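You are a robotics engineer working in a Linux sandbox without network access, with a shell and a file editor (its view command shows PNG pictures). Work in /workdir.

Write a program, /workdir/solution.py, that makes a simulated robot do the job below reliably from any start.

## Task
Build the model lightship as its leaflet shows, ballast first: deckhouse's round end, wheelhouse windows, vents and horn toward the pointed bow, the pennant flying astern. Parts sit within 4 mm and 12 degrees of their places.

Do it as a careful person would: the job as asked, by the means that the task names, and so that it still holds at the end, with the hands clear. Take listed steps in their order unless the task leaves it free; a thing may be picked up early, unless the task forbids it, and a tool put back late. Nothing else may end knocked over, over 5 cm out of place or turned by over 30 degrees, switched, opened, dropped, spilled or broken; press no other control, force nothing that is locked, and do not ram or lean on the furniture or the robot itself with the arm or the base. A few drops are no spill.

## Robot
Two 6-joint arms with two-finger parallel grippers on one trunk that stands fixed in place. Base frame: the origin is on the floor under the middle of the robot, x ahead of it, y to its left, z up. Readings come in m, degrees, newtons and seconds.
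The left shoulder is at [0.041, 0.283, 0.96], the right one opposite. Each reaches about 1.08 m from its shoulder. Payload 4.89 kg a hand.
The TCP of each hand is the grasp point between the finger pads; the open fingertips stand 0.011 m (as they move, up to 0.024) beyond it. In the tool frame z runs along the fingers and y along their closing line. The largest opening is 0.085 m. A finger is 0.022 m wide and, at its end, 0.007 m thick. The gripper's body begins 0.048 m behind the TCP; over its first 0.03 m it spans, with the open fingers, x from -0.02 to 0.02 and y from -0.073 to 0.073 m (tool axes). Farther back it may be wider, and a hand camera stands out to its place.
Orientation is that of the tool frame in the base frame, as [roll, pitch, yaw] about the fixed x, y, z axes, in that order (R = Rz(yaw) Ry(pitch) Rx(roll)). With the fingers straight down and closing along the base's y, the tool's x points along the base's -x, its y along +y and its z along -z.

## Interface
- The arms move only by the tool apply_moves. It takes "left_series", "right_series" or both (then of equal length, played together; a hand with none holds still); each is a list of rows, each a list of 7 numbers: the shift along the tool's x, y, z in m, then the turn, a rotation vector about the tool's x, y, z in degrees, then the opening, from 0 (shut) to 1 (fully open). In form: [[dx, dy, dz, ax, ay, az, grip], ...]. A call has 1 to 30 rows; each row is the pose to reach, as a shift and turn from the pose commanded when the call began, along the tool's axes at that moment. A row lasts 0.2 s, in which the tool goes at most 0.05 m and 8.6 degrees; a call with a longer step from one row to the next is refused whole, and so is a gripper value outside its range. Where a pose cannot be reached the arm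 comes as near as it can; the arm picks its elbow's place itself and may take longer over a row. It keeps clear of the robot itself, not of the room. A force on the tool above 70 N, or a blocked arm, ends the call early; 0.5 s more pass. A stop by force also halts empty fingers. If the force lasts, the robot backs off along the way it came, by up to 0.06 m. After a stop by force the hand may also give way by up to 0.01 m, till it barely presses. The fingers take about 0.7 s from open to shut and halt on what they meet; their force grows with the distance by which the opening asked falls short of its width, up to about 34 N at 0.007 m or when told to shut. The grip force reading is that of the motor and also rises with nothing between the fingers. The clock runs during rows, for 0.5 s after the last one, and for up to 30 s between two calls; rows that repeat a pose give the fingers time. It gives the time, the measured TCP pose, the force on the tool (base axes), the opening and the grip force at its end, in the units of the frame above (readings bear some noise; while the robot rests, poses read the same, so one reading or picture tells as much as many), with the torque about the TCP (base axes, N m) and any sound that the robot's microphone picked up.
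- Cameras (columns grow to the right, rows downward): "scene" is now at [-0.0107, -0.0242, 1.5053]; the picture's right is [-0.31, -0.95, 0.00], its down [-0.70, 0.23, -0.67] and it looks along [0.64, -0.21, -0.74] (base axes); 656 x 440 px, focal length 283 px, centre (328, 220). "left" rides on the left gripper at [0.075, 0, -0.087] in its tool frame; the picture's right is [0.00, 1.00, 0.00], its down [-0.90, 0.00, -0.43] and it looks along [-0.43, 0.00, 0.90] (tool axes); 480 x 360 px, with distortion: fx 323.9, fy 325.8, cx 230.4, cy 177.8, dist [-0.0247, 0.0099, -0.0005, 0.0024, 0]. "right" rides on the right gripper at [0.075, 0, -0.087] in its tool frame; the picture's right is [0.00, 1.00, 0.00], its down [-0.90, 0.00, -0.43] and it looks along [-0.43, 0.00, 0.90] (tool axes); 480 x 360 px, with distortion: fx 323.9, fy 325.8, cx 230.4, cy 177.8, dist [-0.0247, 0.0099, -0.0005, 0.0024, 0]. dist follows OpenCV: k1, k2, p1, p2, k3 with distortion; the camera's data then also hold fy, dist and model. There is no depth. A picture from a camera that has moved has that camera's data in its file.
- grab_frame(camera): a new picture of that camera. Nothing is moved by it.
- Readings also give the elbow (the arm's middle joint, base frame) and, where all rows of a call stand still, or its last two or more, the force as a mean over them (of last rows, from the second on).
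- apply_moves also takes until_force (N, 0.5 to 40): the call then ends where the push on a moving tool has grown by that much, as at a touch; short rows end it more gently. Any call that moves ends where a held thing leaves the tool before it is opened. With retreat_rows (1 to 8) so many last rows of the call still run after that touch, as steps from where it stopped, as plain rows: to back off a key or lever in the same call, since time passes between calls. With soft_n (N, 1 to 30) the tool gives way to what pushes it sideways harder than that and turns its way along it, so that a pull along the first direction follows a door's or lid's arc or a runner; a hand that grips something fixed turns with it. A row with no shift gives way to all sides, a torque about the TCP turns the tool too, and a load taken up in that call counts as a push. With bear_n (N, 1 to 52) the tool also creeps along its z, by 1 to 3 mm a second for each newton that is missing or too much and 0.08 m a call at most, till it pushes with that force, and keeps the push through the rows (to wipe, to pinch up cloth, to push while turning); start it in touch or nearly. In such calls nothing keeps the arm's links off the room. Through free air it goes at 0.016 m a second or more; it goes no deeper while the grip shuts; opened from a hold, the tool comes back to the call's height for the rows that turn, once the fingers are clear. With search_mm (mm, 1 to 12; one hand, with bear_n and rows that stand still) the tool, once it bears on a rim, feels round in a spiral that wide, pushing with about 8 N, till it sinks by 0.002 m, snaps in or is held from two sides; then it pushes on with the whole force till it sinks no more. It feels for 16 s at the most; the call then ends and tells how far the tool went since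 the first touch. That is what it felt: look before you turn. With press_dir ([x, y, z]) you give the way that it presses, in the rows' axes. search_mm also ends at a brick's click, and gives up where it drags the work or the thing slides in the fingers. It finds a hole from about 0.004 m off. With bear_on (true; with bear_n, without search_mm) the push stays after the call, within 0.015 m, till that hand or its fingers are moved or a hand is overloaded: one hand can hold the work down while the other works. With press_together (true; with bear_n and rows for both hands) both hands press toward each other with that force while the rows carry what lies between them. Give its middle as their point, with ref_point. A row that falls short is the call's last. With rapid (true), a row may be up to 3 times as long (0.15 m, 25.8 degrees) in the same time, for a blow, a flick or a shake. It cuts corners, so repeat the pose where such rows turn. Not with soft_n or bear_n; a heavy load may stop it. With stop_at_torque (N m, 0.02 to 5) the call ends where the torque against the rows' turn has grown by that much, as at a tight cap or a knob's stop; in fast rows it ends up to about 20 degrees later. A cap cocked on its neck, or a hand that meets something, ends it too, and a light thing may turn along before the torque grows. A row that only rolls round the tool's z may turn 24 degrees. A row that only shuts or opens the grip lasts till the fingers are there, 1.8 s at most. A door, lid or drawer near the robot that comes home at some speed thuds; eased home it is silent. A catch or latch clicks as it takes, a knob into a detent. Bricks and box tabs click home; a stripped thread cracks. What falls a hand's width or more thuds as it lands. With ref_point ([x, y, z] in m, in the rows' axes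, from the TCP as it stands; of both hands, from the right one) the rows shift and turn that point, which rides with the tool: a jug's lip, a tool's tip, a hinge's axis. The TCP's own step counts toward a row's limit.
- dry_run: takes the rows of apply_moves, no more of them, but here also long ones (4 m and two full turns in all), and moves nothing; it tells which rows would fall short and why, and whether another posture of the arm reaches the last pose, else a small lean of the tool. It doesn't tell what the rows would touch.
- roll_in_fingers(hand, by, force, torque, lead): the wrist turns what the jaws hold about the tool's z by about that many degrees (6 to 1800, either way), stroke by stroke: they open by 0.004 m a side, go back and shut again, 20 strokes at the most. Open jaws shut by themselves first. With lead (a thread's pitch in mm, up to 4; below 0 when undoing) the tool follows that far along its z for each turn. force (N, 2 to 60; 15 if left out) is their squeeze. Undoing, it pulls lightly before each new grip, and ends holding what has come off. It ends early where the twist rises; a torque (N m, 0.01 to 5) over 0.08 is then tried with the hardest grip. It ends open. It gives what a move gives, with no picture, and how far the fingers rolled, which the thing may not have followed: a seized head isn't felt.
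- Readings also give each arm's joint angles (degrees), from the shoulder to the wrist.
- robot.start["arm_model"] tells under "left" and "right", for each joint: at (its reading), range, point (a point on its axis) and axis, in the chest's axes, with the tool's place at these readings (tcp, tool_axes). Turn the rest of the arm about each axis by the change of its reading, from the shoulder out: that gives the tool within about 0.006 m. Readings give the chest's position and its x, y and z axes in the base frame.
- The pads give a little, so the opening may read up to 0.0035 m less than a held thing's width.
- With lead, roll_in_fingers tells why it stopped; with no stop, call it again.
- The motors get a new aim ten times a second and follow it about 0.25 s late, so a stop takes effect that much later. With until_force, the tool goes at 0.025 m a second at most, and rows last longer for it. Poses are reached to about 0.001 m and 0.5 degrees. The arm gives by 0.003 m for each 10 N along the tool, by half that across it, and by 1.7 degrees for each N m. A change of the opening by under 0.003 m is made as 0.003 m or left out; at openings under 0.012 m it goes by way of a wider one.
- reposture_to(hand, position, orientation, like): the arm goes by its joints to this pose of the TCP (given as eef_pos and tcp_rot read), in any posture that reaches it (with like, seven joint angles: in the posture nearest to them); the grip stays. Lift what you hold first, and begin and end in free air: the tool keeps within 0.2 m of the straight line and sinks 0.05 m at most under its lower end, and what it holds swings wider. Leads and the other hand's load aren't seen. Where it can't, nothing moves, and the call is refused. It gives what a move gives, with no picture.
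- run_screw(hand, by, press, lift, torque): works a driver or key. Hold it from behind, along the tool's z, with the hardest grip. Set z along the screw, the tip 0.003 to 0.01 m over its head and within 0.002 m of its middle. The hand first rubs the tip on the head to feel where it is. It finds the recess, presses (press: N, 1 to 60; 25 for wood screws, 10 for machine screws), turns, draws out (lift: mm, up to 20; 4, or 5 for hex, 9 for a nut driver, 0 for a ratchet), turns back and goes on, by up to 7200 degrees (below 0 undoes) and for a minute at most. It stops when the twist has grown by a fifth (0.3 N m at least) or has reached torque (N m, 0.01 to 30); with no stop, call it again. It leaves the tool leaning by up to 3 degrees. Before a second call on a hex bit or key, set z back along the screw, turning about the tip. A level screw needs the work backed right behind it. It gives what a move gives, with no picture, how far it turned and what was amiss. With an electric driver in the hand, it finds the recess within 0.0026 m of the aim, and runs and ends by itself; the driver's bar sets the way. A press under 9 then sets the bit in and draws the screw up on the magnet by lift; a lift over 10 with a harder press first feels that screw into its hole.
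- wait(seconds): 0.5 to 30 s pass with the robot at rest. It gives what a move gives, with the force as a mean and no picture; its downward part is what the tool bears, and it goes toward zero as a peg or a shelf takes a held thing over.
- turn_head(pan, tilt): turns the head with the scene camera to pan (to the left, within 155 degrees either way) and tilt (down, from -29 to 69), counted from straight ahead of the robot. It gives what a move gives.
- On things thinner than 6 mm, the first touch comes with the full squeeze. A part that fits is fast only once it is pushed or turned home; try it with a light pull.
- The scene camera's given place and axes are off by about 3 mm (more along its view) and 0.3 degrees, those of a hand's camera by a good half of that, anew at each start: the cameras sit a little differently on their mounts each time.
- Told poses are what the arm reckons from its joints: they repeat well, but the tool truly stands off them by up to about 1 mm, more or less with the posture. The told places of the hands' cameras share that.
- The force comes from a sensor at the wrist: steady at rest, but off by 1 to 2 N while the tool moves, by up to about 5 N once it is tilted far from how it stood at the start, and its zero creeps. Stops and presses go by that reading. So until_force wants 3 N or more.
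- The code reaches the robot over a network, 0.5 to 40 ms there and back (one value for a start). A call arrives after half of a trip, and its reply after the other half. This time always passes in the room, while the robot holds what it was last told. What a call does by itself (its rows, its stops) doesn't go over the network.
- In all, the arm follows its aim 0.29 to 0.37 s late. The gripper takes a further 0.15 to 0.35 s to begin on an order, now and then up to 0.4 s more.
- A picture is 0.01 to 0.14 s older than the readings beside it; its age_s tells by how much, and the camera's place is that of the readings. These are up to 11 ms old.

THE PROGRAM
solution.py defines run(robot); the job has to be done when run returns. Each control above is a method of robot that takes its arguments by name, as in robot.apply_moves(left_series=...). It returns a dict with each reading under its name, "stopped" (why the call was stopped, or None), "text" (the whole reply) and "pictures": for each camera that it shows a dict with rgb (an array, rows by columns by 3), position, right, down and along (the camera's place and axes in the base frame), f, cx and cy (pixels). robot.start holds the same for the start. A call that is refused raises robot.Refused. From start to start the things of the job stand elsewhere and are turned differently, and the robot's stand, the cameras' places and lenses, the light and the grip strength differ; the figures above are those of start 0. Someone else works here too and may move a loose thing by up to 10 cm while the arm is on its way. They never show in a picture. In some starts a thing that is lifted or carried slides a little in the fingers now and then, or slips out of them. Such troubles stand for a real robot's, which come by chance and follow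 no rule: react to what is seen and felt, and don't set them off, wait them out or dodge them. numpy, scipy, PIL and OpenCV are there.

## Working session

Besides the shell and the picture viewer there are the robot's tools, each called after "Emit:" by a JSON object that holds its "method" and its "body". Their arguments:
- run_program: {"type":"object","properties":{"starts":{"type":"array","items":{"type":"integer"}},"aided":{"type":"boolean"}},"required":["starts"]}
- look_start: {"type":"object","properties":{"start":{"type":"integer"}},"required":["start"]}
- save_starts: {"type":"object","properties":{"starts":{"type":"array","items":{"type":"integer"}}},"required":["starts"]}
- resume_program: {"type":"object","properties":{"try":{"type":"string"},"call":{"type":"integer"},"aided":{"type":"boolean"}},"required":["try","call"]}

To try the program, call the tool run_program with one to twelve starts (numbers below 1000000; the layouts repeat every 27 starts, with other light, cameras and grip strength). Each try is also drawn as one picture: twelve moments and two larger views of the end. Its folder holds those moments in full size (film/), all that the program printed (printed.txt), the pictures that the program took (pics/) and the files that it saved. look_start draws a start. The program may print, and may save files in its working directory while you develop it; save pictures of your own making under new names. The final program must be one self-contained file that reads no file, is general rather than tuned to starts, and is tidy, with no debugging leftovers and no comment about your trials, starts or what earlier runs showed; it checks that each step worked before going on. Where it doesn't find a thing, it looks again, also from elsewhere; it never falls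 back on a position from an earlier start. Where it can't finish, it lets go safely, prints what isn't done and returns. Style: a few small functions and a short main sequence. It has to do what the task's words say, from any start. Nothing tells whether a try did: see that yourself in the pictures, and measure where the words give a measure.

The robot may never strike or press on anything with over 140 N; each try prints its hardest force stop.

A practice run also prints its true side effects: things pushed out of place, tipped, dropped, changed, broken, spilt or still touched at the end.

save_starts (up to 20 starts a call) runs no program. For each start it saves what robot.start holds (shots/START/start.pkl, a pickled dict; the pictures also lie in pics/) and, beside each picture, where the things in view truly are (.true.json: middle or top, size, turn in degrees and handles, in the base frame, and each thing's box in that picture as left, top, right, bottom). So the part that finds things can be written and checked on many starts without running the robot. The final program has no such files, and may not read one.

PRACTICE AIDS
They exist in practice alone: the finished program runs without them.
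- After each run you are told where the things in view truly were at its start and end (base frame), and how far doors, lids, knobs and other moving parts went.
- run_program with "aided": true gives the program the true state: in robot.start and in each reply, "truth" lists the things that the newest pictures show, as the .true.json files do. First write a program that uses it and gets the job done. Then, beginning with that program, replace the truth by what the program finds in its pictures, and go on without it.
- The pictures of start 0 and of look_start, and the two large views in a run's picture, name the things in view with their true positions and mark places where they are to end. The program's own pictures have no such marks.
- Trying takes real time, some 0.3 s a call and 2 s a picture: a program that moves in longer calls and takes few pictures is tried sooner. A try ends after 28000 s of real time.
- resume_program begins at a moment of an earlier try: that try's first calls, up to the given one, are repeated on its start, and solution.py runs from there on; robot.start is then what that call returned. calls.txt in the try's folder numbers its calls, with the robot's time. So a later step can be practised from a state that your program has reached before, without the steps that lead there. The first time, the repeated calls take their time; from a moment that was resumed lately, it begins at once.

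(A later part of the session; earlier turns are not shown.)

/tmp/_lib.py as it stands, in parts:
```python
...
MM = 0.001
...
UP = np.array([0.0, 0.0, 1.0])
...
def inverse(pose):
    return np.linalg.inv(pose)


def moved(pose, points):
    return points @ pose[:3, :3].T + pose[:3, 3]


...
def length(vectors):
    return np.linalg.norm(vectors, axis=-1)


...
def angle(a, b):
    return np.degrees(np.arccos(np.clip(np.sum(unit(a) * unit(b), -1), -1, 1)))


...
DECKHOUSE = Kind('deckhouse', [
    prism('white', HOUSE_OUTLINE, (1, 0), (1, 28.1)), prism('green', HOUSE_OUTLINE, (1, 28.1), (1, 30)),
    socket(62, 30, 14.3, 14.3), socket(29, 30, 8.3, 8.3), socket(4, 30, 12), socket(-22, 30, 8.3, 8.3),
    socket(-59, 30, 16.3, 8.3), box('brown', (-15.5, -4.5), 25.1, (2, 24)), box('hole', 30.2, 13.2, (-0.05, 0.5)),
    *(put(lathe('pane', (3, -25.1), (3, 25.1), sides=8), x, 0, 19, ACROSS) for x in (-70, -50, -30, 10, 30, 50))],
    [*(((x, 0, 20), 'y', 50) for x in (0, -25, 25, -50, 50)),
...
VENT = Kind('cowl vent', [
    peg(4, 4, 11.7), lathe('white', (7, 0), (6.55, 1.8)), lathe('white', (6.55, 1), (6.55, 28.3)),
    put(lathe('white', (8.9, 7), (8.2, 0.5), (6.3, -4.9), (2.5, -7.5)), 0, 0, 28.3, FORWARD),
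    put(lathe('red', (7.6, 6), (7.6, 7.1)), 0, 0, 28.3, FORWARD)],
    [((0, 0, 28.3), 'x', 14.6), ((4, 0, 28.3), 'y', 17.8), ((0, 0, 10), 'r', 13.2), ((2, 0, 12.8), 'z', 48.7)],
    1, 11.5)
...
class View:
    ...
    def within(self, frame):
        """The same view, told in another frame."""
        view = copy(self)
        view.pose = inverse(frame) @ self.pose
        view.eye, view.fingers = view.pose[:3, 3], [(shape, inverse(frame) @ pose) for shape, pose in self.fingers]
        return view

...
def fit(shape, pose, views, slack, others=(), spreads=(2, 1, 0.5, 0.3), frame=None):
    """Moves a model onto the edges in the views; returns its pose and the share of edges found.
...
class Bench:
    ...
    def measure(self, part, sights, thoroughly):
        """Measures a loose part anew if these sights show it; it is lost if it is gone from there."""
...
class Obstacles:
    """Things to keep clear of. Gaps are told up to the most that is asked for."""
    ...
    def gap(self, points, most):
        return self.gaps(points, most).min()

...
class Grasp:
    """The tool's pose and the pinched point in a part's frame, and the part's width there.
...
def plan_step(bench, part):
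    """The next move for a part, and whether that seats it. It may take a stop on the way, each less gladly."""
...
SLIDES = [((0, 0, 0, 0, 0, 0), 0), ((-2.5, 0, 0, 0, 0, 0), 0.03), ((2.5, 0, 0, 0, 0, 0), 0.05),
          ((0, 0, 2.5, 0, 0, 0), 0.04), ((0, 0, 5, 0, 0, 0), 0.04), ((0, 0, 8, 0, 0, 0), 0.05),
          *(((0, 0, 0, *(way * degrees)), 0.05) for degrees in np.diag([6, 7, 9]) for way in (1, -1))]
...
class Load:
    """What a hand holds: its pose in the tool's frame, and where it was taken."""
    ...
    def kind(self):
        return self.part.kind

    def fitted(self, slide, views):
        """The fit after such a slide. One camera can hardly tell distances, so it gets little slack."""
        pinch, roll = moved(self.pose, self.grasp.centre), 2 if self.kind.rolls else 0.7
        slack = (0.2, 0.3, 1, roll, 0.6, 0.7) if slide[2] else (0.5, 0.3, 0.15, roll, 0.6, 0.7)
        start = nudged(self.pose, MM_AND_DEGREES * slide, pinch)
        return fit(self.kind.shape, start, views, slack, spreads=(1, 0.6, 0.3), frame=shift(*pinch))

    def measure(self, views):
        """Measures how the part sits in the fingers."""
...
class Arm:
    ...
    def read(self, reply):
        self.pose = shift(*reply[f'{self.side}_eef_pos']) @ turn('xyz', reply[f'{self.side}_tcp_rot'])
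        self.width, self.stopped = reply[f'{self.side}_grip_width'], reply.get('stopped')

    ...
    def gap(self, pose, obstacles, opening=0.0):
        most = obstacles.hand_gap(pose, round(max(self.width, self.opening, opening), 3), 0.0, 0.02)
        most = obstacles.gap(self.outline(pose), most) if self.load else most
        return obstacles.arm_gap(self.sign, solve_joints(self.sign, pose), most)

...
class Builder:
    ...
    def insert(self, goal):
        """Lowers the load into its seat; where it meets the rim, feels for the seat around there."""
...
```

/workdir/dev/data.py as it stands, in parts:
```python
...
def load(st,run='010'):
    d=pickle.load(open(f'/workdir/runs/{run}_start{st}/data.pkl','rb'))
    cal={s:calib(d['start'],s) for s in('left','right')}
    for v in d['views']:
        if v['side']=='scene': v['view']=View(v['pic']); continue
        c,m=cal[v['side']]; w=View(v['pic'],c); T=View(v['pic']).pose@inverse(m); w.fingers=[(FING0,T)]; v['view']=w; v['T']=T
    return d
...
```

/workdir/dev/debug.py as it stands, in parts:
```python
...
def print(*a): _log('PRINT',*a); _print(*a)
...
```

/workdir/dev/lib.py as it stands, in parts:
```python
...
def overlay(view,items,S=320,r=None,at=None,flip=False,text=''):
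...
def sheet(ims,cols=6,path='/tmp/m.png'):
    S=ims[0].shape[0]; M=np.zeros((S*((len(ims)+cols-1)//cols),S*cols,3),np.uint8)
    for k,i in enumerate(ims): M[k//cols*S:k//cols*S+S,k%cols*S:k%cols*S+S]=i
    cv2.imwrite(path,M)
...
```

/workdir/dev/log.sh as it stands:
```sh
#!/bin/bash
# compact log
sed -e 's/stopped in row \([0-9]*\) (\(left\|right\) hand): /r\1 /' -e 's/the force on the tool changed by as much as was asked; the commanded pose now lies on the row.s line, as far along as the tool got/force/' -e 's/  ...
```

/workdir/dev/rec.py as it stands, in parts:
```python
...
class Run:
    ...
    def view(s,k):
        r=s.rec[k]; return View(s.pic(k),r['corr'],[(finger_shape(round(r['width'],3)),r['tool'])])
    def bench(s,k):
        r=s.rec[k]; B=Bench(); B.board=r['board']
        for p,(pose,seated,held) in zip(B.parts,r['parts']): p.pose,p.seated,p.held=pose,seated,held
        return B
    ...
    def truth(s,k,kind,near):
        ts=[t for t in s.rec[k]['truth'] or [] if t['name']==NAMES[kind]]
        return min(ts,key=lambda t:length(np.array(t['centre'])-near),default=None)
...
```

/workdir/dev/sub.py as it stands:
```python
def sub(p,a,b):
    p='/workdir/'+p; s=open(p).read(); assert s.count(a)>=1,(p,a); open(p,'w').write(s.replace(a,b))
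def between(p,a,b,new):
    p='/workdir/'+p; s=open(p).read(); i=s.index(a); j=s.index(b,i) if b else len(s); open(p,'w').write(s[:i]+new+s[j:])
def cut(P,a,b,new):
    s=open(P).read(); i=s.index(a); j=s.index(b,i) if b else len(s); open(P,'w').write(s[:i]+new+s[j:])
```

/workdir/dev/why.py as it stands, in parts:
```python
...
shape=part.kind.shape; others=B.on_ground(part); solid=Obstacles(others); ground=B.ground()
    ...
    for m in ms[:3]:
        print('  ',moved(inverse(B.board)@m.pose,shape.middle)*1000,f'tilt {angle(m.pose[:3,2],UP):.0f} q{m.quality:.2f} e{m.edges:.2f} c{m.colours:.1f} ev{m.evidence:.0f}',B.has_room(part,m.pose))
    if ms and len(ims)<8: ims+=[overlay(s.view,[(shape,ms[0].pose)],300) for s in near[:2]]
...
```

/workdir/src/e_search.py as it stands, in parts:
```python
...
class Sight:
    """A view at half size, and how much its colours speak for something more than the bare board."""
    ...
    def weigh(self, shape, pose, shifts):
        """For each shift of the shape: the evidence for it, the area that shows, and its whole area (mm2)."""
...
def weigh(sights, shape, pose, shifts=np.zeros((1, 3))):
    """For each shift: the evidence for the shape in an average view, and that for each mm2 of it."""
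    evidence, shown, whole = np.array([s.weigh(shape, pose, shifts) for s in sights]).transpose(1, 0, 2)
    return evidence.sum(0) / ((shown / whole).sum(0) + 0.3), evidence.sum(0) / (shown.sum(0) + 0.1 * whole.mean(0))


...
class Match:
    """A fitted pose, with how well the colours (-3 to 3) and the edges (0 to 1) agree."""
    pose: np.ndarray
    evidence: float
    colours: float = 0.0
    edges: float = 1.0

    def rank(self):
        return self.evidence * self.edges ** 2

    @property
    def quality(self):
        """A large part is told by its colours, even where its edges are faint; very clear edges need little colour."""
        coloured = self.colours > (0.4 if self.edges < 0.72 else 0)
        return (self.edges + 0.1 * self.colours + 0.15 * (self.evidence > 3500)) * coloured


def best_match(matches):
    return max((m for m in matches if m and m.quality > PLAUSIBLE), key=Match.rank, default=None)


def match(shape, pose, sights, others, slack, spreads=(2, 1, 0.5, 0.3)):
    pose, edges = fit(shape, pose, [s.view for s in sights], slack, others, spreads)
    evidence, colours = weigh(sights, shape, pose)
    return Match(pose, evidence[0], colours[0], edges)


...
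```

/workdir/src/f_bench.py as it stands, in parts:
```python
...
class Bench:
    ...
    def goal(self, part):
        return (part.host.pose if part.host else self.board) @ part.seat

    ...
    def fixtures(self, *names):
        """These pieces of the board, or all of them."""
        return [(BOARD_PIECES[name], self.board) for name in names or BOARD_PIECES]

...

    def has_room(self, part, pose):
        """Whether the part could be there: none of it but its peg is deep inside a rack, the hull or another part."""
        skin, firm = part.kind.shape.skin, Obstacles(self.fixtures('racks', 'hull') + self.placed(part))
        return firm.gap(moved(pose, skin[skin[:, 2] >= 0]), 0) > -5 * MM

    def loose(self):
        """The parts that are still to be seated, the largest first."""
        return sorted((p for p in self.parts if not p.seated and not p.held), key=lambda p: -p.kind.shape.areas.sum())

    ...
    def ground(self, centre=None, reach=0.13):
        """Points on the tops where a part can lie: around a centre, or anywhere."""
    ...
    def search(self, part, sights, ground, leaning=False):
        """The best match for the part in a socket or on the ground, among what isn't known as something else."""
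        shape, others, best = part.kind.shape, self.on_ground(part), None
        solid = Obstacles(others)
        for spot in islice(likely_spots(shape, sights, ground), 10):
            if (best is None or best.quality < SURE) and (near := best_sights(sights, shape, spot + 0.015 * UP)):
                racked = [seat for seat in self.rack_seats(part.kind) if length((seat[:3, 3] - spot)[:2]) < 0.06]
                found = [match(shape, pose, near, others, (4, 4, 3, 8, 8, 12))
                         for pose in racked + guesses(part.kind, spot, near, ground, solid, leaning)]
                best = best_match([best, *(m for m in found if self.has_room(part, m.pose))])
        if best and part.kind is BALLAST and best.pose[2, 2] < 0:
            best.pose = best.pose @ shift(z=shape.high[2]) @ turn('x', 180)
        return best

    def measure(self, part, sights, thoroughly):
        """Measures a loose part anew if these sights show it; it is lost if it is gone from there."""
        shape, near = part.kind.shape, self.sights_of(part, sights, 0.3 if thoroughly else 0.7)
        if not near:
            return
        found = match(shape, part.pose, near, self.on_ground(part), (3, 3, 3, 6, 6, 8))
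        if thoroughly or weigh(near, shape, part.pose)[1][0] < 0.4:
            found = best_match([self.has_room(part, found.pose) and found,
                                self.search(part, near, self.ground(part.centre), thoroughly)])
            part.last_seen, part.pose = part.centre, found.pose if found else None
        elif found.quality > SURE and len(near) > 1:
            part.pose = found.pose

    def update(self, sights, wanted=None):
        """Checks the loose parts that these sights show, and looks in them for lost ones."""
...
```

View /tmp/m.png

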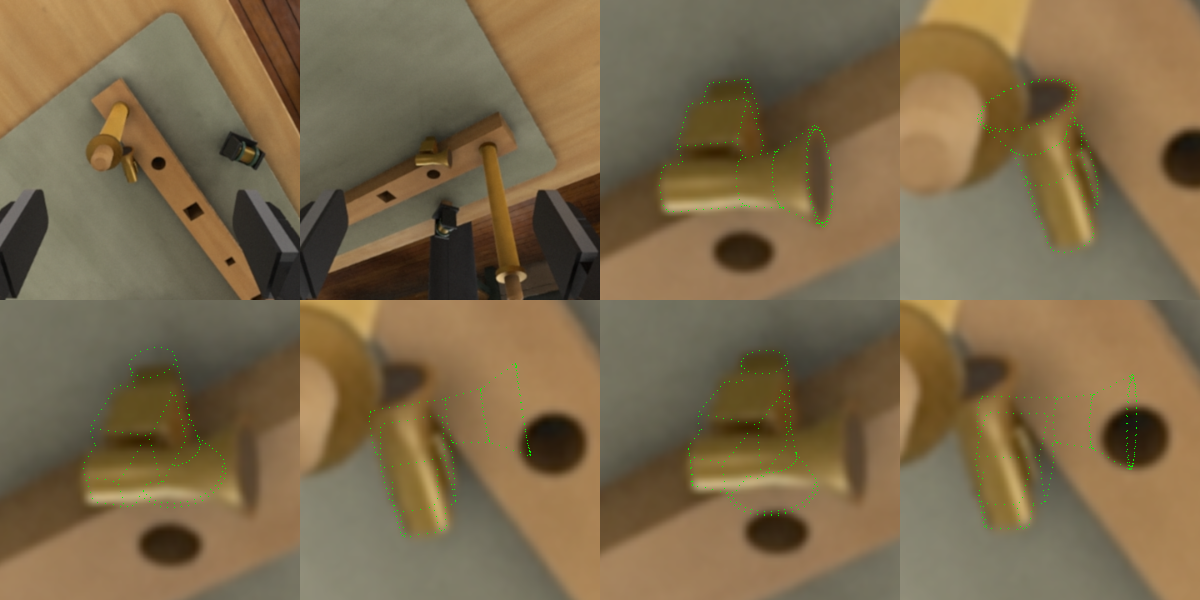

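```bash
cd /workdir; export OMP_NUM_THREADS=1; cat > /tmp/t.py <<'E'
exec(open('/workdir/dev/sub.py').read())
sub('src/e_search.py','''    """A fitted pose, with how well the colours (-3 to 3) and the edges (0 to 1) agree."""
''','''    """A fitted pose, with how well the colours (-3 to 3) and the edges (0 to 1) agree.

    cramped: whether more than the part's peg would be deep inside another thing.
    """
''')
sub('src/e_search.py','''    edges: float = 1.0

    def rank(self):
        return self.evidence * self.edges ** 2
''','''    edges: float = 1.0
    cramped: bool = False

    def rank(self):
        return self.evidence * self.edges ** 2 * (0.4 if self.cramped else 1)
''')
sub('src/e_search.py','''def match(shape, pose, sights, others, slack, spreads=(2, 1, 0.5, 0.3)):
    pose, edges = fit(shape, pose, [s.view for s in sights], slack, others, spreads)
    evidence, colours = weigh(sights, shape, pose)
    return Match(pose, evidence[0], colours[0], edges)
''','''def match(shape, pose, sights, others, slack):
    pose, edges = fit(shape, pose, [s.view for s in sights], slack, others)
    evidence, colours = weigh(sights, shape, pose)
    cramped = Obstacles(others).gap(moved(pose, shape.skin[shape.skin[:, 2] >= 0]), 0) < -5 * MM
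    return Match(pose, evidence[0], colours[0], edges, cramped)
''')
between('src/f_bench.py',"    def has_room(","    def loose(","")
sub('src/f_bench.py',"best_match([best, *(m for m in found if self.has_room(part, m.pose))])","best_match([best, *found])")
sub('src/f_bench.py',"""best_match([self.has_room(part, found.pose) and found,
                                self.search(part, near, self.ground(part.centre), thoroughly)])""","best_match([found, self.search(part, near, self.ground(part.centre), thoroughly)])")
sub('dev/why.py',"B.has_room(part,m.pose)","'cramped'*bool(m.cramped)")
E
python3 /tmp/t.py; ./build.sh; cat > /tmp/a.py <<'E'
import sys,time; sys.path.insert(0,'/workdir/dev')
from rec import *
for run,b,i,ks in (('033_start308',19,0,(17,18)),('031_start305',19,0,(17,18)),('023_start213',56,7,(54,55)),('023_start213',56,7,(56,57))):
    R=Run(run); B=R.bench(b); part=B.parts[i]; part.pose=None
    sights=[Sight(R.view(k),B.fixtures(),np.array([105.,105,85])) for k in ks]
    t=time.time(); B.update(sights,part)
    print(run,None if part.pose is None else (moved(inverse(B.board),part.centre)*1000,angle(part.pose[:3,2],UP)),time.time()-t)
    pl,fin=plan_step(B,part)
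    if pl: print('  ',fin,pl.cost,pl.grasp.width,pl.grasp.rough,angle((pl.source@pl.grasp.pose)[:3,2],-UP),angle((pl.goal@pl.grasp.pose)[:3,2],-UP))
E
python3 /tmp/a.py; dev/log.sh 033_start310 150 | awk '/\[133 /,/\[286 /' | cut -c1-130 | head -70
```

```text
built
033_start308 (array([ 2.37,  0.17, 93.08]), np.float64(55.92885251337085)) 29.56098222732544
   False 4.479272160381426 0.06 False 15.185429109335335 45.0
031_start305 (array([-209.88,  103.36,   15.73]), np.float64(1.6680656077122218)) 31.937262296676636
   False 6.186631947305168 0.027 True 0.0 1.6680656077122218
023_start213 (array([341.9 , -99.37,  19.3 ]), np.float64(8.260332353075697)) 22.67393469810486
   False 7.990599264574918 0.028300000000000002 False 31.4382061326563 29.988971171942218
023_start213 (array([341.57, -99.77,  19.28]), np.float64(8.056121228362297)) 1.5384361743927002
   False 8.828551238816265 0.028300000000000002 False 32.13805938710835 29.988971171942218
[133 239 475 v32] board e0.75 [-0.2 0.1 -0.1]mm [0. -0. -0.]d
[133 239 476 v32] search cowl vent q1.06 c2.7 e0.79 at [23.3 -90.8 6.9] tilt 89
[133 239 480 v32] PLAN cowl vent R cost 9.8 (grasp 4.0 w15) lean 46,45 tilt 89 from [23.3 -90.8 7.5] 4s
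[139 258 507 v33] pregrasp q1.08 e0.82 [-0.1 1.2 0.8]mm [1.4 0.2 0.1]d
[143 265 525 v33] taken w14.8
[150 277 554 v35] load mid [0.2 -0.5 -0.1] rot [1.7 0.5 -1. ] e0.71/0.72
[150 277 554 v35] host e0.84 [0. -0.1 -0.5]mm [0.1 0.2 0. ]d
[152 281 567 v35] MISS [-0. -0.1 11.7]mm [0.2 -0.2 0.2]d
[155 284 576 v36] load mid [0.1 0.2 -0. ] rot [0.3 0.3 0.2] e0.71/0.71
[158 290 604 v36] stop: r10 force [-0.2, -0.1, 0.5] | 
[158 290 604 v36] MISS [-0. 1.3 10.8]mm [0.4 0.3 -0.3]d
[161 293 612 v37] load mid [-0.7 -0. -0.1] rot [-0.1 0.4 0.2] e0.73/0.73
[164 299 637 v37] stop: r9 force [0.4, -0.1, 0.0] | 
[164 299 637 v37] MISS [-0.4 0. 11.1]mm [0.6 0.1 0. ]d
[167 302 647 v38] load mid [0.1 0. -0.2] rot [-0.1 0.6 0.1] e0.70/0.72
[170 308 669 v38] stop: r9 force [1.0, 0.3, 0.1] | 
[170 308 669 v38] MISS [-0. 1.8 10.5]mm [0.6 0.2 -0.1]d
[173 310 676 v39] load mid [-1. 0.1 -0.2] rot [-0.2 0.4 0.2] e0.72/0.73
[175 314 686 v39] MISS [0.1 0.1 11.3]mm [0.2 -0. -0. ]d
[178 317 692 v40] load mid [0. -0. -0.1] rot [-0. 0.4 0.1] e0.71/0.74
[180 321 705 v40] MISS [-0. 0.6 11.4]mm [0.2 0.1 -0.2]d
[183 324 712 v41] load mid [0.2 0.1 -0.1] rot [-0.1 0.4 0.1] e0.71/0.73
[185 328 727 v41] MISS [-0.4 -0. 11.1]mm [0.1 -0. 0.2]d
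[188 330 733 v42] load mid [-0.1 0.1 -0.1] rot [-0.2 0.5 0.2] e0.72/0.74
[191 337 756 v42] stop: r9 force [0.4, -0.5, -0.5] | 
[191 337 756 v42] MISS [-0.8 1. 10.3]mm [0.6 -0. -0.3]d
[194 339 764 v43] load mid [0.2 -0.4 0. ] rot [0.1 -0.1 -0.4] e0.69/0.71
[197 346 789 v43] stop: r9 force [-0.5, -0.2, -1.0] | 
[197 346 789 v43] MISS [0.3 1.2 8.6]mm [0.5 0.3 -0.2]d
[200 348 798 v44] load mid [-1.2 0.5 -1.8] rot [-0.5 7.6 0.6] e0.68/0.70
[203 356 829 v44] stop: r9 force [-1.3, 0.2, -0.5] | 
[203 356 829 v44] MISS [-0.1 2.6 11.1]mm [0.5 0.1 0. ]d
[206 358 836 v45] load mid [1.4 0.2 0. ] rot [-0. 0.4 0.4] e0.68/0.69
[209 365 865 v45] stop: r10 force [0.5, 0.4, -2.2] | 
[209 365 865 v45] MISS [-0.3 1.6 8. ]mm [0.7 0. -0.3]d
[212 367 873 v46] load mid [-0.6 -0. 0.1] rot [-0.4 -0.2 0.5] e0.62/0.65
[215 374 900 v46] stop: r9 force [0.1, 0.1, -2.3] | 
[215 374 900 v46] MISS [0.2 0.1 6.4]mm [0.2 0.4 0.2]d
[218 376 906 v47] load mid [-0.3 0.3 0. ] rot [0. -0. 0.4] e0.59/0.64
[222 385 940 v47] press ran out 14 [2.5 -1.4 4.7]
[222 385 940 v47] lower [0.2 2.5 -1.4]mm [-0.1 -0.1 -0.2]d
[226 389 947 v48] CHECK FAILED 1 e0.37
[232 397 960 v50] board e0.80 [-0.2 -0.5 -0.5]mm [-0. -0. -0.1]d
[232 397 960 v50] host e0.83 [0.5 -0.3 0.6]mm [0.2 -0. -0.7]d
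[232 397 960 v50] CHECK FAILED 2 e0.50
[238 405 970 v52] board e0.81 [-0.2 0. -0.1]mm [-0. -0. -0.]d
[238 405 973 v52] search cowl vent q0.98 c1.4 e0.85 at [30.2 -16.1 116.1] tilt 89
[238 405 994 v52] PLAN cowl vent R cost 8.4 (grasp 4.4 w49) lean 5,30 tilt 89 from [30.2 -16.1 116.1] STOP at [220. -32.3 10.9] ti
[241 432 1032 v53] pregrasp q1.01 e0.87 [-0.2 -0.1 -0.1]mm [-0.1 0.3 0.2]d
[245 439 1048 v53] taken w48.4
[249 453 1077 v53] lower [-2.6 0.2 -0.4]mm [0.1 0.3 -0.2]d
[258 466 1100 v55] board e0.78 [0.6 0.1 0.7]mm [-0. -0. 0.]d
[258 466 1102 v55] search cowl vent q1.10 c2.7 e0.83 at [219.8 -46. 6.9] tilt 88
[258 466 1102 v55] PLAN cowl vent R cost 6.8 (grasp 2.0 w18) lean 43,45 tilt 88 from [219.8 -46. 7.3] 0s
[261 472 1110 v56] pregrasp q0.94 e0.79 [-0.5 -0.1 -0.3]mm [-0.4 -0.3 -0.7]d
[265 479 1123 v56] taken w16.8
[272 489 1144 v58] load mid [-0.8 0.7 -0.1] rot [-1.8 -0.4 1.6] e0.77/0.78
[272 489 1144 v58] host e0.83 [-0.2 -0.6 -0.2]mm [-0. -0.3 0.2]d
[274 494 1160 v58] lower [0.2 0. -0.9]mm [-0. 0.1 0.2]d
[278 499 1170 v59] seated cowl vent [0.2 -0. -1.8]mm [-0. -0.2 -3. ]d e0.88/0.88
[286 514 1190 v61] board e0.76 [-0.1 -0.2 0. ]mm [-0. -0. -0.]d
```

```bash
cd /workdir; export OMP_NUM_THREADS=1; cat > /tmp/a.py <<'E'
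import sys,time; sys.path.insert(0,'/workdir/dev')
from rec import *
R=Run('033_start310'); ims=[]
for k in (35,37,42,74,76,80):
    r=R.rec[k]; B=R.bench(k+1); load=R.rec[k+1]['load']
    v=R.view(k); v.fingers=[]
    print(k,load.round(3)[:3].tolist(),r['tool'][:3,:3].round(2).tolist())
    t=R.truth(k,VENT,r['tool'][:3,3]); print(t and (np.array(t['centre'])-moved(r['tool']@load,VENT.shape.middle))*1000,t)
    ims.append(overlay(v,[(VENT.shape,r['tool']@load),(DECKHOUSE.shape,B.parts[1].pose)],440,r=90,text=str(k)))
sheet(ims,3)
E
python3 /tmp/a.py
```

```text
35 [[-0.017, -0.701, -0.713, 0.013], [-0.999, -0.009, 0.033, -0.001], [-0.029, 0.713, -0.7, 0.041]] [[-0.71, 0.0, 0.71], [-0.0, 1.0, -0.0], [-0.71, -0.0, -0.71]]
[-2.21 -0.78  0.68] {'name': 'cowl vent', 'centre': [0.76, 0.055, 0.901], 'size': [0.015, 0.018, 0.049], 'yaw': -93.0, 'tilt': 9, 'foot_top_z': [0.876, 0.927]}
37 [[-0.009, -0.693, -0.721, 0.013], [-0.999, -0.017, 0.029, -0.001], [-0.032, 0.721, -0.692, 0.04]] [[-0.7, -0.01, 0.72], [0.02, 1.0, 0.04], [-0.72, 0.04, -0.69]]
[-2.95 -1.48  0.97] {'name': 'cowl vent', 'centre': [0.761, 0.055, 0.9], 'size': [0.015, 0.018, 0.049], 'yaw': -91.0, 'tilt': 11, 'foot_top_z': [0.874, 0.926]}
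42 [[0.001, -0.663, -0.749, 0.012], [-1.0, -0.017, 0.014, -0.0], [-0.022, 0.748, -0.663, 0.039]] [[-0.67, -0.02, 0.75], [-0.0, 1.0, 0.03], [-0.75, 0.02, -0.66]]
[-5.29 -0.71  1.42] {'name': 'cowl vent', 'centre': [0.757, 0.056, 0.901], 'size': [0.015, 0.018, 0.049], 'yaw': -90.0, 'tilt': 15, 'foot_top_z': [0.875, 0.927]}
74 [[-0.001, -0.697, -0.717, 0.015], [-0.99, -0.101, 0.1, -0.003], [-0.142, 0.71, -0.69, 0.04]] [[-0.71, 0.01, 0.71], [0.01, 1.0, -0.01], [-0.71, 0.0, -0.71]]
[-1.59 -0.77 -0.04] {'name': 'cowl vent', 'centre': [0.76, 0.103, 0.9], 'size': [0.015, 0.018, 0.049], 'yaw': -98.0, 'tilt': 10, 'foot_top_z': [0.874, 0.926]}
76 [[0.042, -0.685, -0.728, 0.015], [-0.996, -0.089, 0.026, -0.001], [-0.083, 0.723, -0.686, 0.04]] [[-0.69, -0.08, 0.72], [-0.02, 1.0, 0.09], [-0.72, 0.05, -0.69]]
[-2.53 -0.29  0.53] {'name': 'cowl vent', 'centre': [0.761, 0.107, 0.901], 'size': [0.015, 0.018, 0.049], 'yaw': -88.0, 'tilt': 11, 'foot_top_z': [0.875, 0.927]}
80 [[0.039, -0.578, -0.815, 0.016], [-0.999, -0.032, -0.025, -0.0], [-0.012, 0.815, -0.579, 0.037]] [[-0.58, -0.03, 0.81], [-0.04, 1.0, 0.02], [-0.81, -0.02, -0.58]]
[-4.35 -0.11 -0.53] {'name': 'cowl vent', 'centre': [0.76, 0.108, 0.899], 'size': [0.015, 0.018, 0.049], 'yaw': -89.0, 'tilt': 10, 'foot_top_z': [0.874, 0.925]}
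```

View /tmp/m.png

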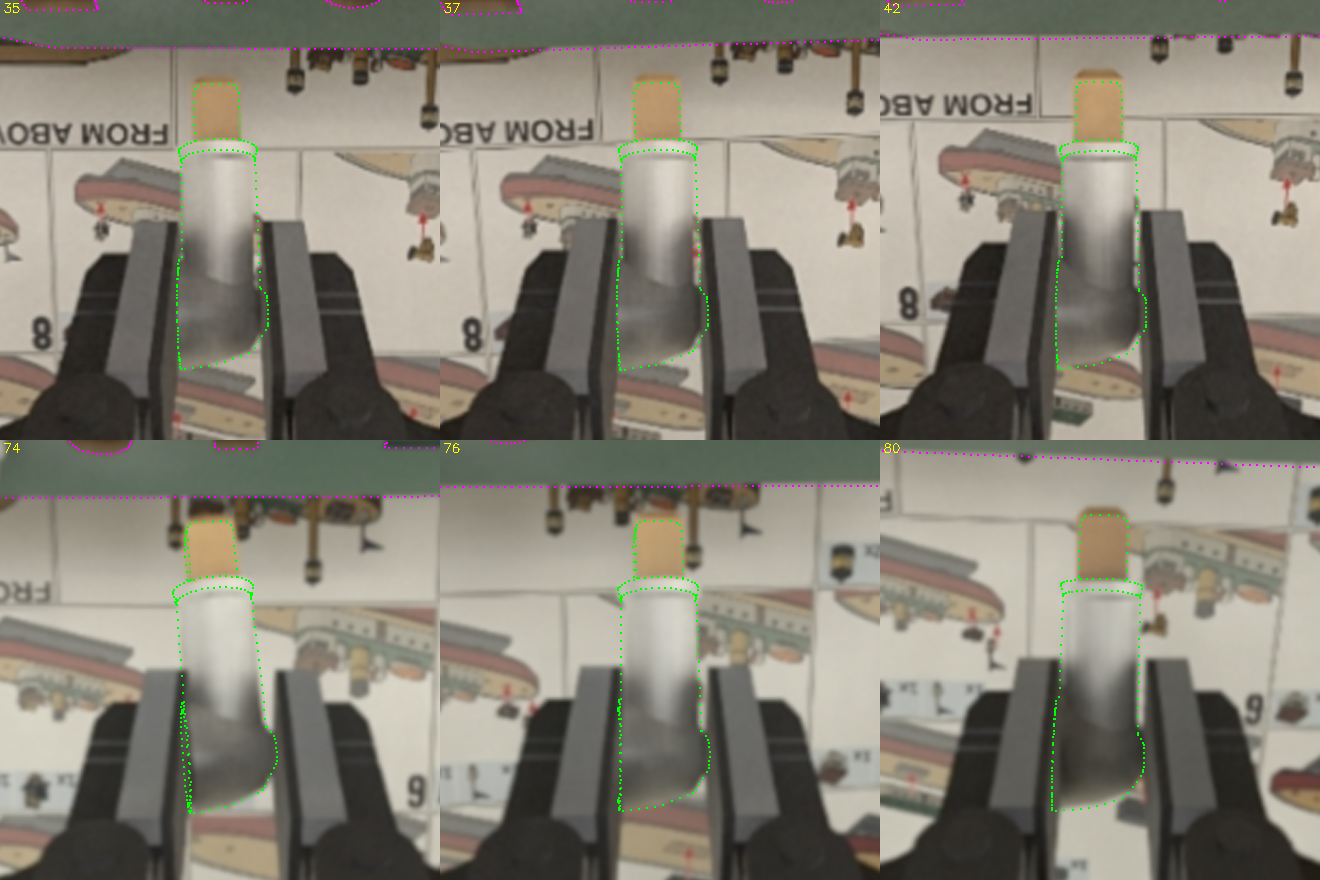

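```bash
cd /workdir; export OMP_NUM_THREADS=1; cat > /tmp/a.py <<'E'
import sys,time; sys.path.insert(0,'/workdir/dev')
from rec import *
R=Run('033_start310')
for k in (35,36,37,38,39,40,41,42,74,75,76,77,78,79,80):
    r=R.rec[k]; B=R.bench(k); part=next(p for p in B.parts if p.held)
    L=Load(part,R.rec[k+1]['load'],Grasp(None,np.array([0,0,.0283]),.0146,0),None)
    v=2*[R.view(k).within(r['tool'])]
    t=R.truth(k,VENT,r['tool'][:3,3])
    print(k,t['tilt'],np.array([L.fitted(s,v)[1] for s,_ in SLIDES]).round(3)*100,np.array([L.fitted((0,0,0,0,d,0),v)[1] for d in (-20,-14,-7,0,7,14,20)]).round(3)*100)
E
python3 /tmp/a.py; grep -h "MISS" runs/0{24,25,30,33}*/log.txt | wc -l;  for d in runs/0{22,23,24,25,30,33}*; do dev/log.sh $(basename $d) 110 | awk -v d=$(basename $d) '/PLAN/{if(n>1)print d,n,plan; plan=$0;n=0} /MISS/{n++}'; done
```

```text
35 9 [69.  68.8 69.1 69.1 69.1 57.9 69.8 68.5 71.  63.7 67.4 56.5] [63.2 62.3 63.7 69.  71.  69.3 65.4]
36 8 [71.4 70.7 70.8 71.2 70.7 60.8 71.2 65.6 70.9 65.2 68.7 46.1] [63.5 60.9 65.2 71.4 70.9 68.9 66.3]
37 11 [72.8 72.3 71.8 72.8 72.2 65.7 72.4 71.1 73.2 68.2 70.9 49.7] [65.7 66.1 68.2 72.8 73.2 72.6 67. ]
38 12 [70.9 71.2 69.2 70.4 69.6 62.5 71.3 67.7 71.8 66.8 50.7 50.2] [66.8 65.1 66.8 70.9 71.8 73.2 70. ]
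39 14 [72.2 66.8 70.9 72.2 71.7 60.9 71.4 71.3 73.  69.8 70.7 45.6] [67.5 69.  69.8 72.2 73.  73.5 69.4]
40 14 [71.2 69.1 69.9 71.  70.9 61.6 70.6 71.1 74.  69.6 70.2 50.1] [67.6 69.3 69.6 71.2 74.  74.7 70.7]
41 15 [71.1 67.6 67.8 70.8 69.7 60.8 70.4 72.  72.2 70.2 46.6 48. ] [67.  68.5 70.2 71.1 72.2 74.  69.1]
42 15 [71.8 68.6 69.2 71.5 70.9 58.7 70.9 71.6 74.2 70.3 46.8 45. ] [65.4 68.4 70.3 71.8 74.2 74.7 70.8]
74 10 [63.5 63.2 63.1 64.1 63.9 52.3 62.9 57.1 64.9 61.1 63.3 54.9] [57.1 53.7 61.1 63.5 64.9 61.5 61.7]
75 11 [64.5 59.6 63.8 64.6 64.7 51.3 58.8 64.8 66.4 61.3 56.2 53.6] [58.3 58.4 61.3 64.5 66.4 64.9 60.3]
76 11 [59.  58.6 58.6 59.1 58.8 51.1 53.7 60.9 58.7 56.8 52.5 48.4] [58.1 58.7 56.8 59.  58.7 61.8 59.2]
77 13 [57.4 53.3 56.8 59.1 57.  47.2 52.2 61.7 61.1 56.6 48.6 48.1] [60.2 60.2 56.6 57.4 61.1 61.5 58.9]
78 15 [61.7 59.5 61.8 61.8 59.5 51.4 53.9 58.2 66.  60.6 50.  57.1] [62.9 61.7 60.6 61.7 66.  66.  64. ]
79 16 [69.1 68.7 68.6 68.8 68.8 63.  59.4 67.  68.  64.3 48.5 44. ] [60.7 61.7 64.3 69.1 68.  65.3 65.1]
80 10 [63.4 63.7 64.9 64.9 65.3 55.1 62.8 63.3 67.9 61.6 56.5 33.2] [60.5 61.6 61.6 63.4 67.9 66.8 62.5]
65
022_start208 7 [100 188 448 v25] PLAN cowl vent L cost 3.1 (grasp 0.8 w18) lean 29,30 tilt 1 from [77.2 -79.2 24.8] 2s
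024_start233 2 [434 759 1529 v97] PLAN skylight R cost 3.0 (grasp 1.4 w30) lean 0,0 tilt 0 from [-237. -168. 15.8] 4s
030_start256 8 [325 610 1472 v71] PLAN fog horn L cost 8.3 (grasp 4.0 w12) lean 14,30 tilt 44 from [-10.2 -175.3 10.2] 1s
033_start310 12 [133 239 480 v32] PLAN cowl vent R cost 9.8 (grasp 4.0 w15) lean 46,45 tilt 89 from [23.3 -90.8 7.5] 4s
033_start310 8 [339 609 1368 v71] PLAN cowl vent L cost 9.1 (grasp 4.0 w15) lean 46,45 tilt 90 from [0.1 -105.6 7.8] 0s
```

```bash
cd /workdir; export OMP_NUM_THREADS=1; dev/log.sh 022_start208 110 | awk '/\[100 188/,/seated cowl/' | grep -v 'stop:\|board\|search'; dev/log.sh 030_start256 110 | awk '/\[325 610/,/seated fog/' | grep -v 'stop:\|board\|search'; cat > /tmp/a.py <<'E'
import sys,time; sys.path.insert(0,'/workdir/dev')
from rec import *
ims=[]
for run,ks,c in (('022_start208',range(28,35),[4,0,28.3]),('030_start256',range(74,82),[0,0,8])):
  R=Run(run)
  for k in ks:
    r=R.rec[k]; B=R.bench(k); part=next(p for p in B.parts if p.held)
    L=Load(part,R.rec[k+1]['load'],Grasp(None,np.array(c)*MM,.0146,0),None)
    v=2*[R.view(k).within(r['tool'])]
    e=np.array([L.fitted(s,v)[1] for s,_ in SLIDES]).round(3)*100
    print(k,e[0],e[1:]-e[0])
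    if k in (ks[0],ks[3],ks[-1]):
        v=R.view(k); v.fingers=[]; ims.append(overlay(v,[(part.kind.shape,r['tool']@L.pose),(part.host.kind.shape,part.host.pose)],440,r=80,text=str(k)))
sheet(ims,3)
E
python3 /tmp/a.py
```

```text
[100 188 448 v25] PLAN cowl vent L cost 3.1 (grasp 0.8 w18) lean 29,30 tilt 1 from [77.2 -79.2 24.8] 2s
[105 206 470 v26] pregrasp q1.18 e0.90 [0.3 0.6 0.2]mm [-0.2 -0.1 -0.6]d
[109 212 484 v26] taken w17.3
[117 226 515 v28] load mid [-0. 0.9 0.4] rot [0.4 2.5 -1.1] e0.63/0.65
[117 226 515 v28] host e0.84 [-0.3 -0.6 0.1]mm [0. -0.2 0.2]d
[120 232 540 v28] MISS [0.1 0.3 9.1]mm [0. 0. 0.2]d
[123 235 547 v29] load mid [-0.5 0.5 -0.1] rot [0.1 -0.4 -1.4] e0.70/0.70
[126 241 571 v29] MISS [0.8 0.4 7.8]mm [0.3 0.1 -0.1]d
[129 244 578 v30] load mid [-0.3 0.1 -0.4] rot [0.3 -1.8 -1.6] e0.67/0.71
[132 250 601 v30] MISS [0.5 -0.4 8.5]mm [-0.1 0.1 -0.2]d
[135 252 607 v31] load mid [-0.1 0.2 -0.3] rot [0.3 -1.5 -1.3] e0.72/0.74
[138 259 629 v31] MISS [1.1 0.1 7.8]mm [0.4 -0.1 0.1]d
[141 261 636 v32] load mid [-1.9 0.3 -1.8] rot [1.6 -7.8 -2.6] e0.77/0.79
[144 268 658 v32] MISS [0.3 0.2 8. ]mm [0.4 -0.3 0.2]d
[147 270 665 v33] load mid [0.1 -0.4 -0. ] rot [0.2 -0.1 -0.4] e0.79/0.78
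[150 276 687 v33] MISS [1. -0.2 7.2]mm [0. -0.6 -0.5]d
[153 279 693 v34] load mid [0.1 0.3 -0.2] rot [0.3 -0.6 -0.6] e0.74/0.78
[155 284 710 v34] MISS [0.3 0.3 -4.6]mm [0.1 -0. 0.3]d
[159 288 720 v35] seated cowl vent [-0.1 0. 0.7]mm [-0.1 0.1 1.7]d e0.88/0.87
[325 610 1472 v71] PLAN fog horn L cost 8.3 (grasp 4.0 w12) lean 14,30 tilt 44 from [-10.2 -175.3 10.2] 1s
[329 619 1486 v72] pregrasp q1.02 e0.76 [-0.4 0. 0.1]mm [0.1 -0.3 0.4]d
[333 625 1502 v72] taken w11.9
[339 633 1525 v74] load mid [-4.8 -0.1 0.8] rot [-0.1 10.1 -0.6] e0.77/0.78
[339 633 1525 v74] host e0.83 [0.7 -0.6 0.7]mm [-0. 0.1 -0.1]d
[341 638 1542 v74] MISS [0.2 0.2 8.4]mm [-0. 0.1 0.1]d
[344 641 1551 v75] load mid [-0.3 -0.1 0. ] rot [-0.4 0.4 0.2] e0.73/0.74
[346 644 1565 v75] MISS [0.2 0.3 8.8]mm [0.1 -0.2 0.1]d
[349 647 1573 v76] load mid [-0.4 0.2 -0. ] rot [0. 0.1 -0. ] e0.73/0.74
[351 651 1587 v76] MISS [0. 0.5 9. ]mm [0.1 -0.2 0. ]d
[354 653 1596 v77] load mid [0.3 -0.2 -0. ] rot [0.4 -0.1 -0.1] e0.72/0.72
[356 657 1610 v77] MISS [0.2 -0.2 8.8]mm [0.2 -0.2 -0.2]d
[359 659 1619 v78] load mid [0.2 0.2 0.1] rot [-0.2 0.4 0. ] e0.75/0.74
[361 663 1633 v78] MISS [0. 0.1 8.5]mm [0.1 0.2 -0. ]d
[364 666 1642 v79] load mid [-0.2 -0.3 -0. ] rot [-0. 0.1 0. ] e0.73/0.74
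[366 669 1657 v79] MISS [-0.2 0.2 9.2]mm [0.2 -0.4 -0.1]d
[369 672 1665 v80] load mid [-0.1 0.2 -0. ] rot [0.2 -0. -0.3] e0.73/0.74
[372 678 1696 v80] MISS [0.4 0.9 8.9]mm [0.2 -0.3 -0.2]d
[375 680 1705 v81] load mid [0. -0.1 -0. ] rot [-0.3 0. 0.1] e0.76/0.76
[378 686 1734 v81] MISS [0.5 0.6 8.8]mm [-0.1 -0.5 -0.2]d
[381 689 1743 v82] load mid [0.2 0.2 0. ] rot [0.3 0.1 -0.2] e0.74/0.74
[384 695 1786 v82] lower [1.1 -0. 2.5]mm [0.2 -0.1 0.1]d
[388 700 1816 v83] seated fog horn [-0. -0.8 0.9]mm [1. -0.2 0.1]d e0.73/0.51
28 65.7 [  1.5  -2.8  -0.4 -12.9 -10.7   2.7  -7.2  -5.7  -1.7 -11.1  10. ]
29 72.39999999999999 [  0.   -1.3  -0.1 -13.  -18.6   1.   -9.8 -10.3  -2.2 -16.2   6.4]
30 72.2 [  0.2  -1.4   0.6  -8.9 -13.9   0.6  -7.  -12.3   0.2 -16.    5.3]
31 73.6 [  0.1  -1.7   0.   -3.8 -11.5   3.3  -2.7 -15.4   1.7 -14.    4.5]
32 78.9 [ -0.3  -0.4  -0.2  -0.3 -61.6   0.3  -5.1  -7.   -0.9 -15.4   0.1]
33 78.60000000000001 [ -0.2  -0.2  -0.1  -0.6 -54.1  -0.5  -3.9  -6.2  -3.3 -10.6  -0.7]Traceback (most recent call last):
  File "/tmp/a.py", line 10, in <module>
    e=np.array([L.fitted(s,v)[1] for s,_ in SLIDES]).round(3)*100
                ~~~~~~~~^^^^^
  File "/tmp/_lib.py", line 1306, in fitted
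    pinch, roll = moved(self.pose, self.grasp.centre), 2 if self.kind.rolls else 0.7
                  ~~~~~^^^^^^^^^^^^^^^^^^^^^^^^^^^^^^
  File "/tmp/_lib.py", line 62, in moved
    return points @ pose[:3, :3].T + pose[:3, 3]
                    ~~~~^^^^^^^^
TypeError: 'NoneType' object is not subscriptable
```

View /tmp/m.png

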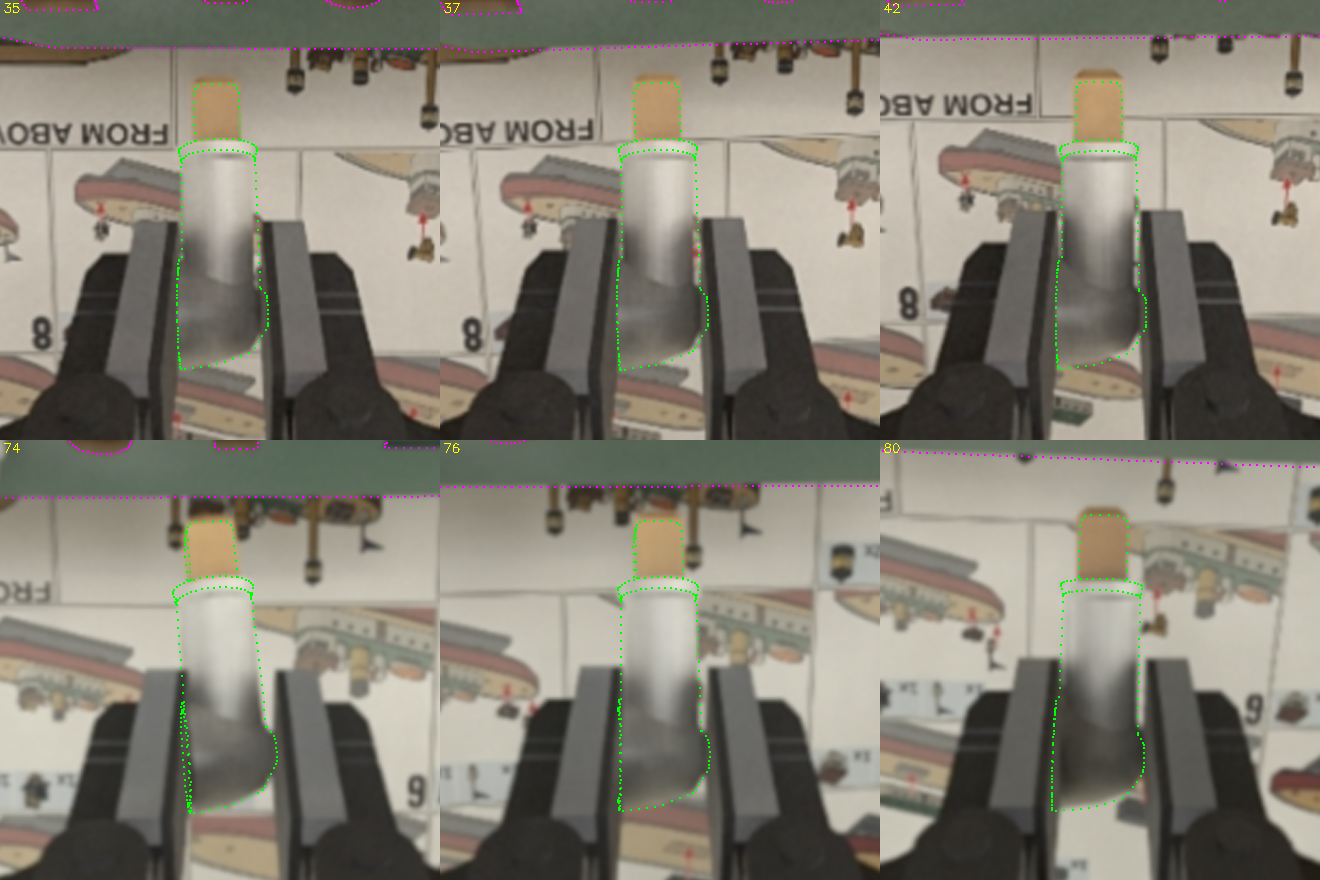

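```bash
cd /workdir; export OMP_NUM_THREADS=1; cat > /tmp/a.py <<'E'
import sys,time; sys.path.insert(0,'/workdir/dev')
from rec import *
out=[]
for d in sorted(glob.glob('/workdir/runs/0'+sys.argv[1]+'_*')):
  R=Run(os.path.basename(d))
  for k in range(12,len(R.rec)-1):
    r=R.rec[k]
    if r['load'] is not None and 'aim' in r['tag'] and R.rec[k+1]['load'] is None and 'deliver' in R.rec[k+1]['tag'][:2]:
        B=R.bench(k); part=next(p for p in B.parts if p.held)
        g=min(part.kind.grips,key=lambda g:abs(g[2]*MM-r['width'])+.3*length(moved(r['load'],np.array(g[0])*MM)-(0,0,.012)))
        L=Load(part,r['load'],Grasp(None,np.array(g[0])*MM,.0146,0),None)
        v=[R.view(j).within(R.rec[j]['tool']) for j in (k-1,k,k) if R.rec[j]['load'] is not None]
        L.measure(v)
        e=np.array([L.fitted(s,v[-2:])[1] for s,_ in SLIDES])*100
        out.append((part.kind.name,e[1:]-e[0]))
pickle.dump(out,open(f'/tmp/alt{sys.argv[1]}.pkl','wb'))
E
(python3 /tmp/a.py 24 & python3 /tmp/a.py 30; wait); python3 - <<'E'
import pickle,numpy as np
np.set_printoptions(linewidth=150,suppress=True)
o=pickle.load(open('/tmp/alt24.pkl','rb'))+pickle.load(open('/tmp/alt30.pkl','rb'))
A=np.array([e for _,e in o]); print(len(A))
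for t in (1,1.5,2,2.5,3): print(t,(A>t).sum(0))
for n in sorted({n for n,_ in o}): print(n,(np.array([e for m,e in o if m==n])>1.5).sum(0))
E
```

```text
89
1 [0 1 3 2 0 2 2 0 0 3 3]
1.5 [0 0 2 1 0 2 1 0 0 1 3]
2 [0 0 0 0 0 2 0 0 0 0 1]
2.5 [0 0 0 0 0 1 0 0 0 0 1]
3 [0 0 0 0 0 1 0 0 0 0 0]
ballast [0 0 0 0 0 0 0 0 0 0 0]
cowl vent [0 0 0 0 0 1 1 0 0 0 0]
deckhouse [0 0 0 0 0 0 0 0 0 0 0]
fog horn [0 0 0 0 0 1 0 0 0 0 0]
funnel [0 0 0 0 0 0 0 0 0 0 0]
lantern [0 0 0 0 0 0 0 0 0 1 2]
lifeboat [0 0 0 0 0 0 0 0 0 0 0]
mast [0 0 0 0 0 0 0 0 0 0 0]
pennant [0 0 1 0 0 0 0 0 0 0 1]
skylight [0 0 0 0 0 0 0 0 0 0 0]
wheelhouse [0 0 1 1 0 0 0 0 0 0 0]
windlass [0 0 0 0 0 0 0 0 0 0 0]
```

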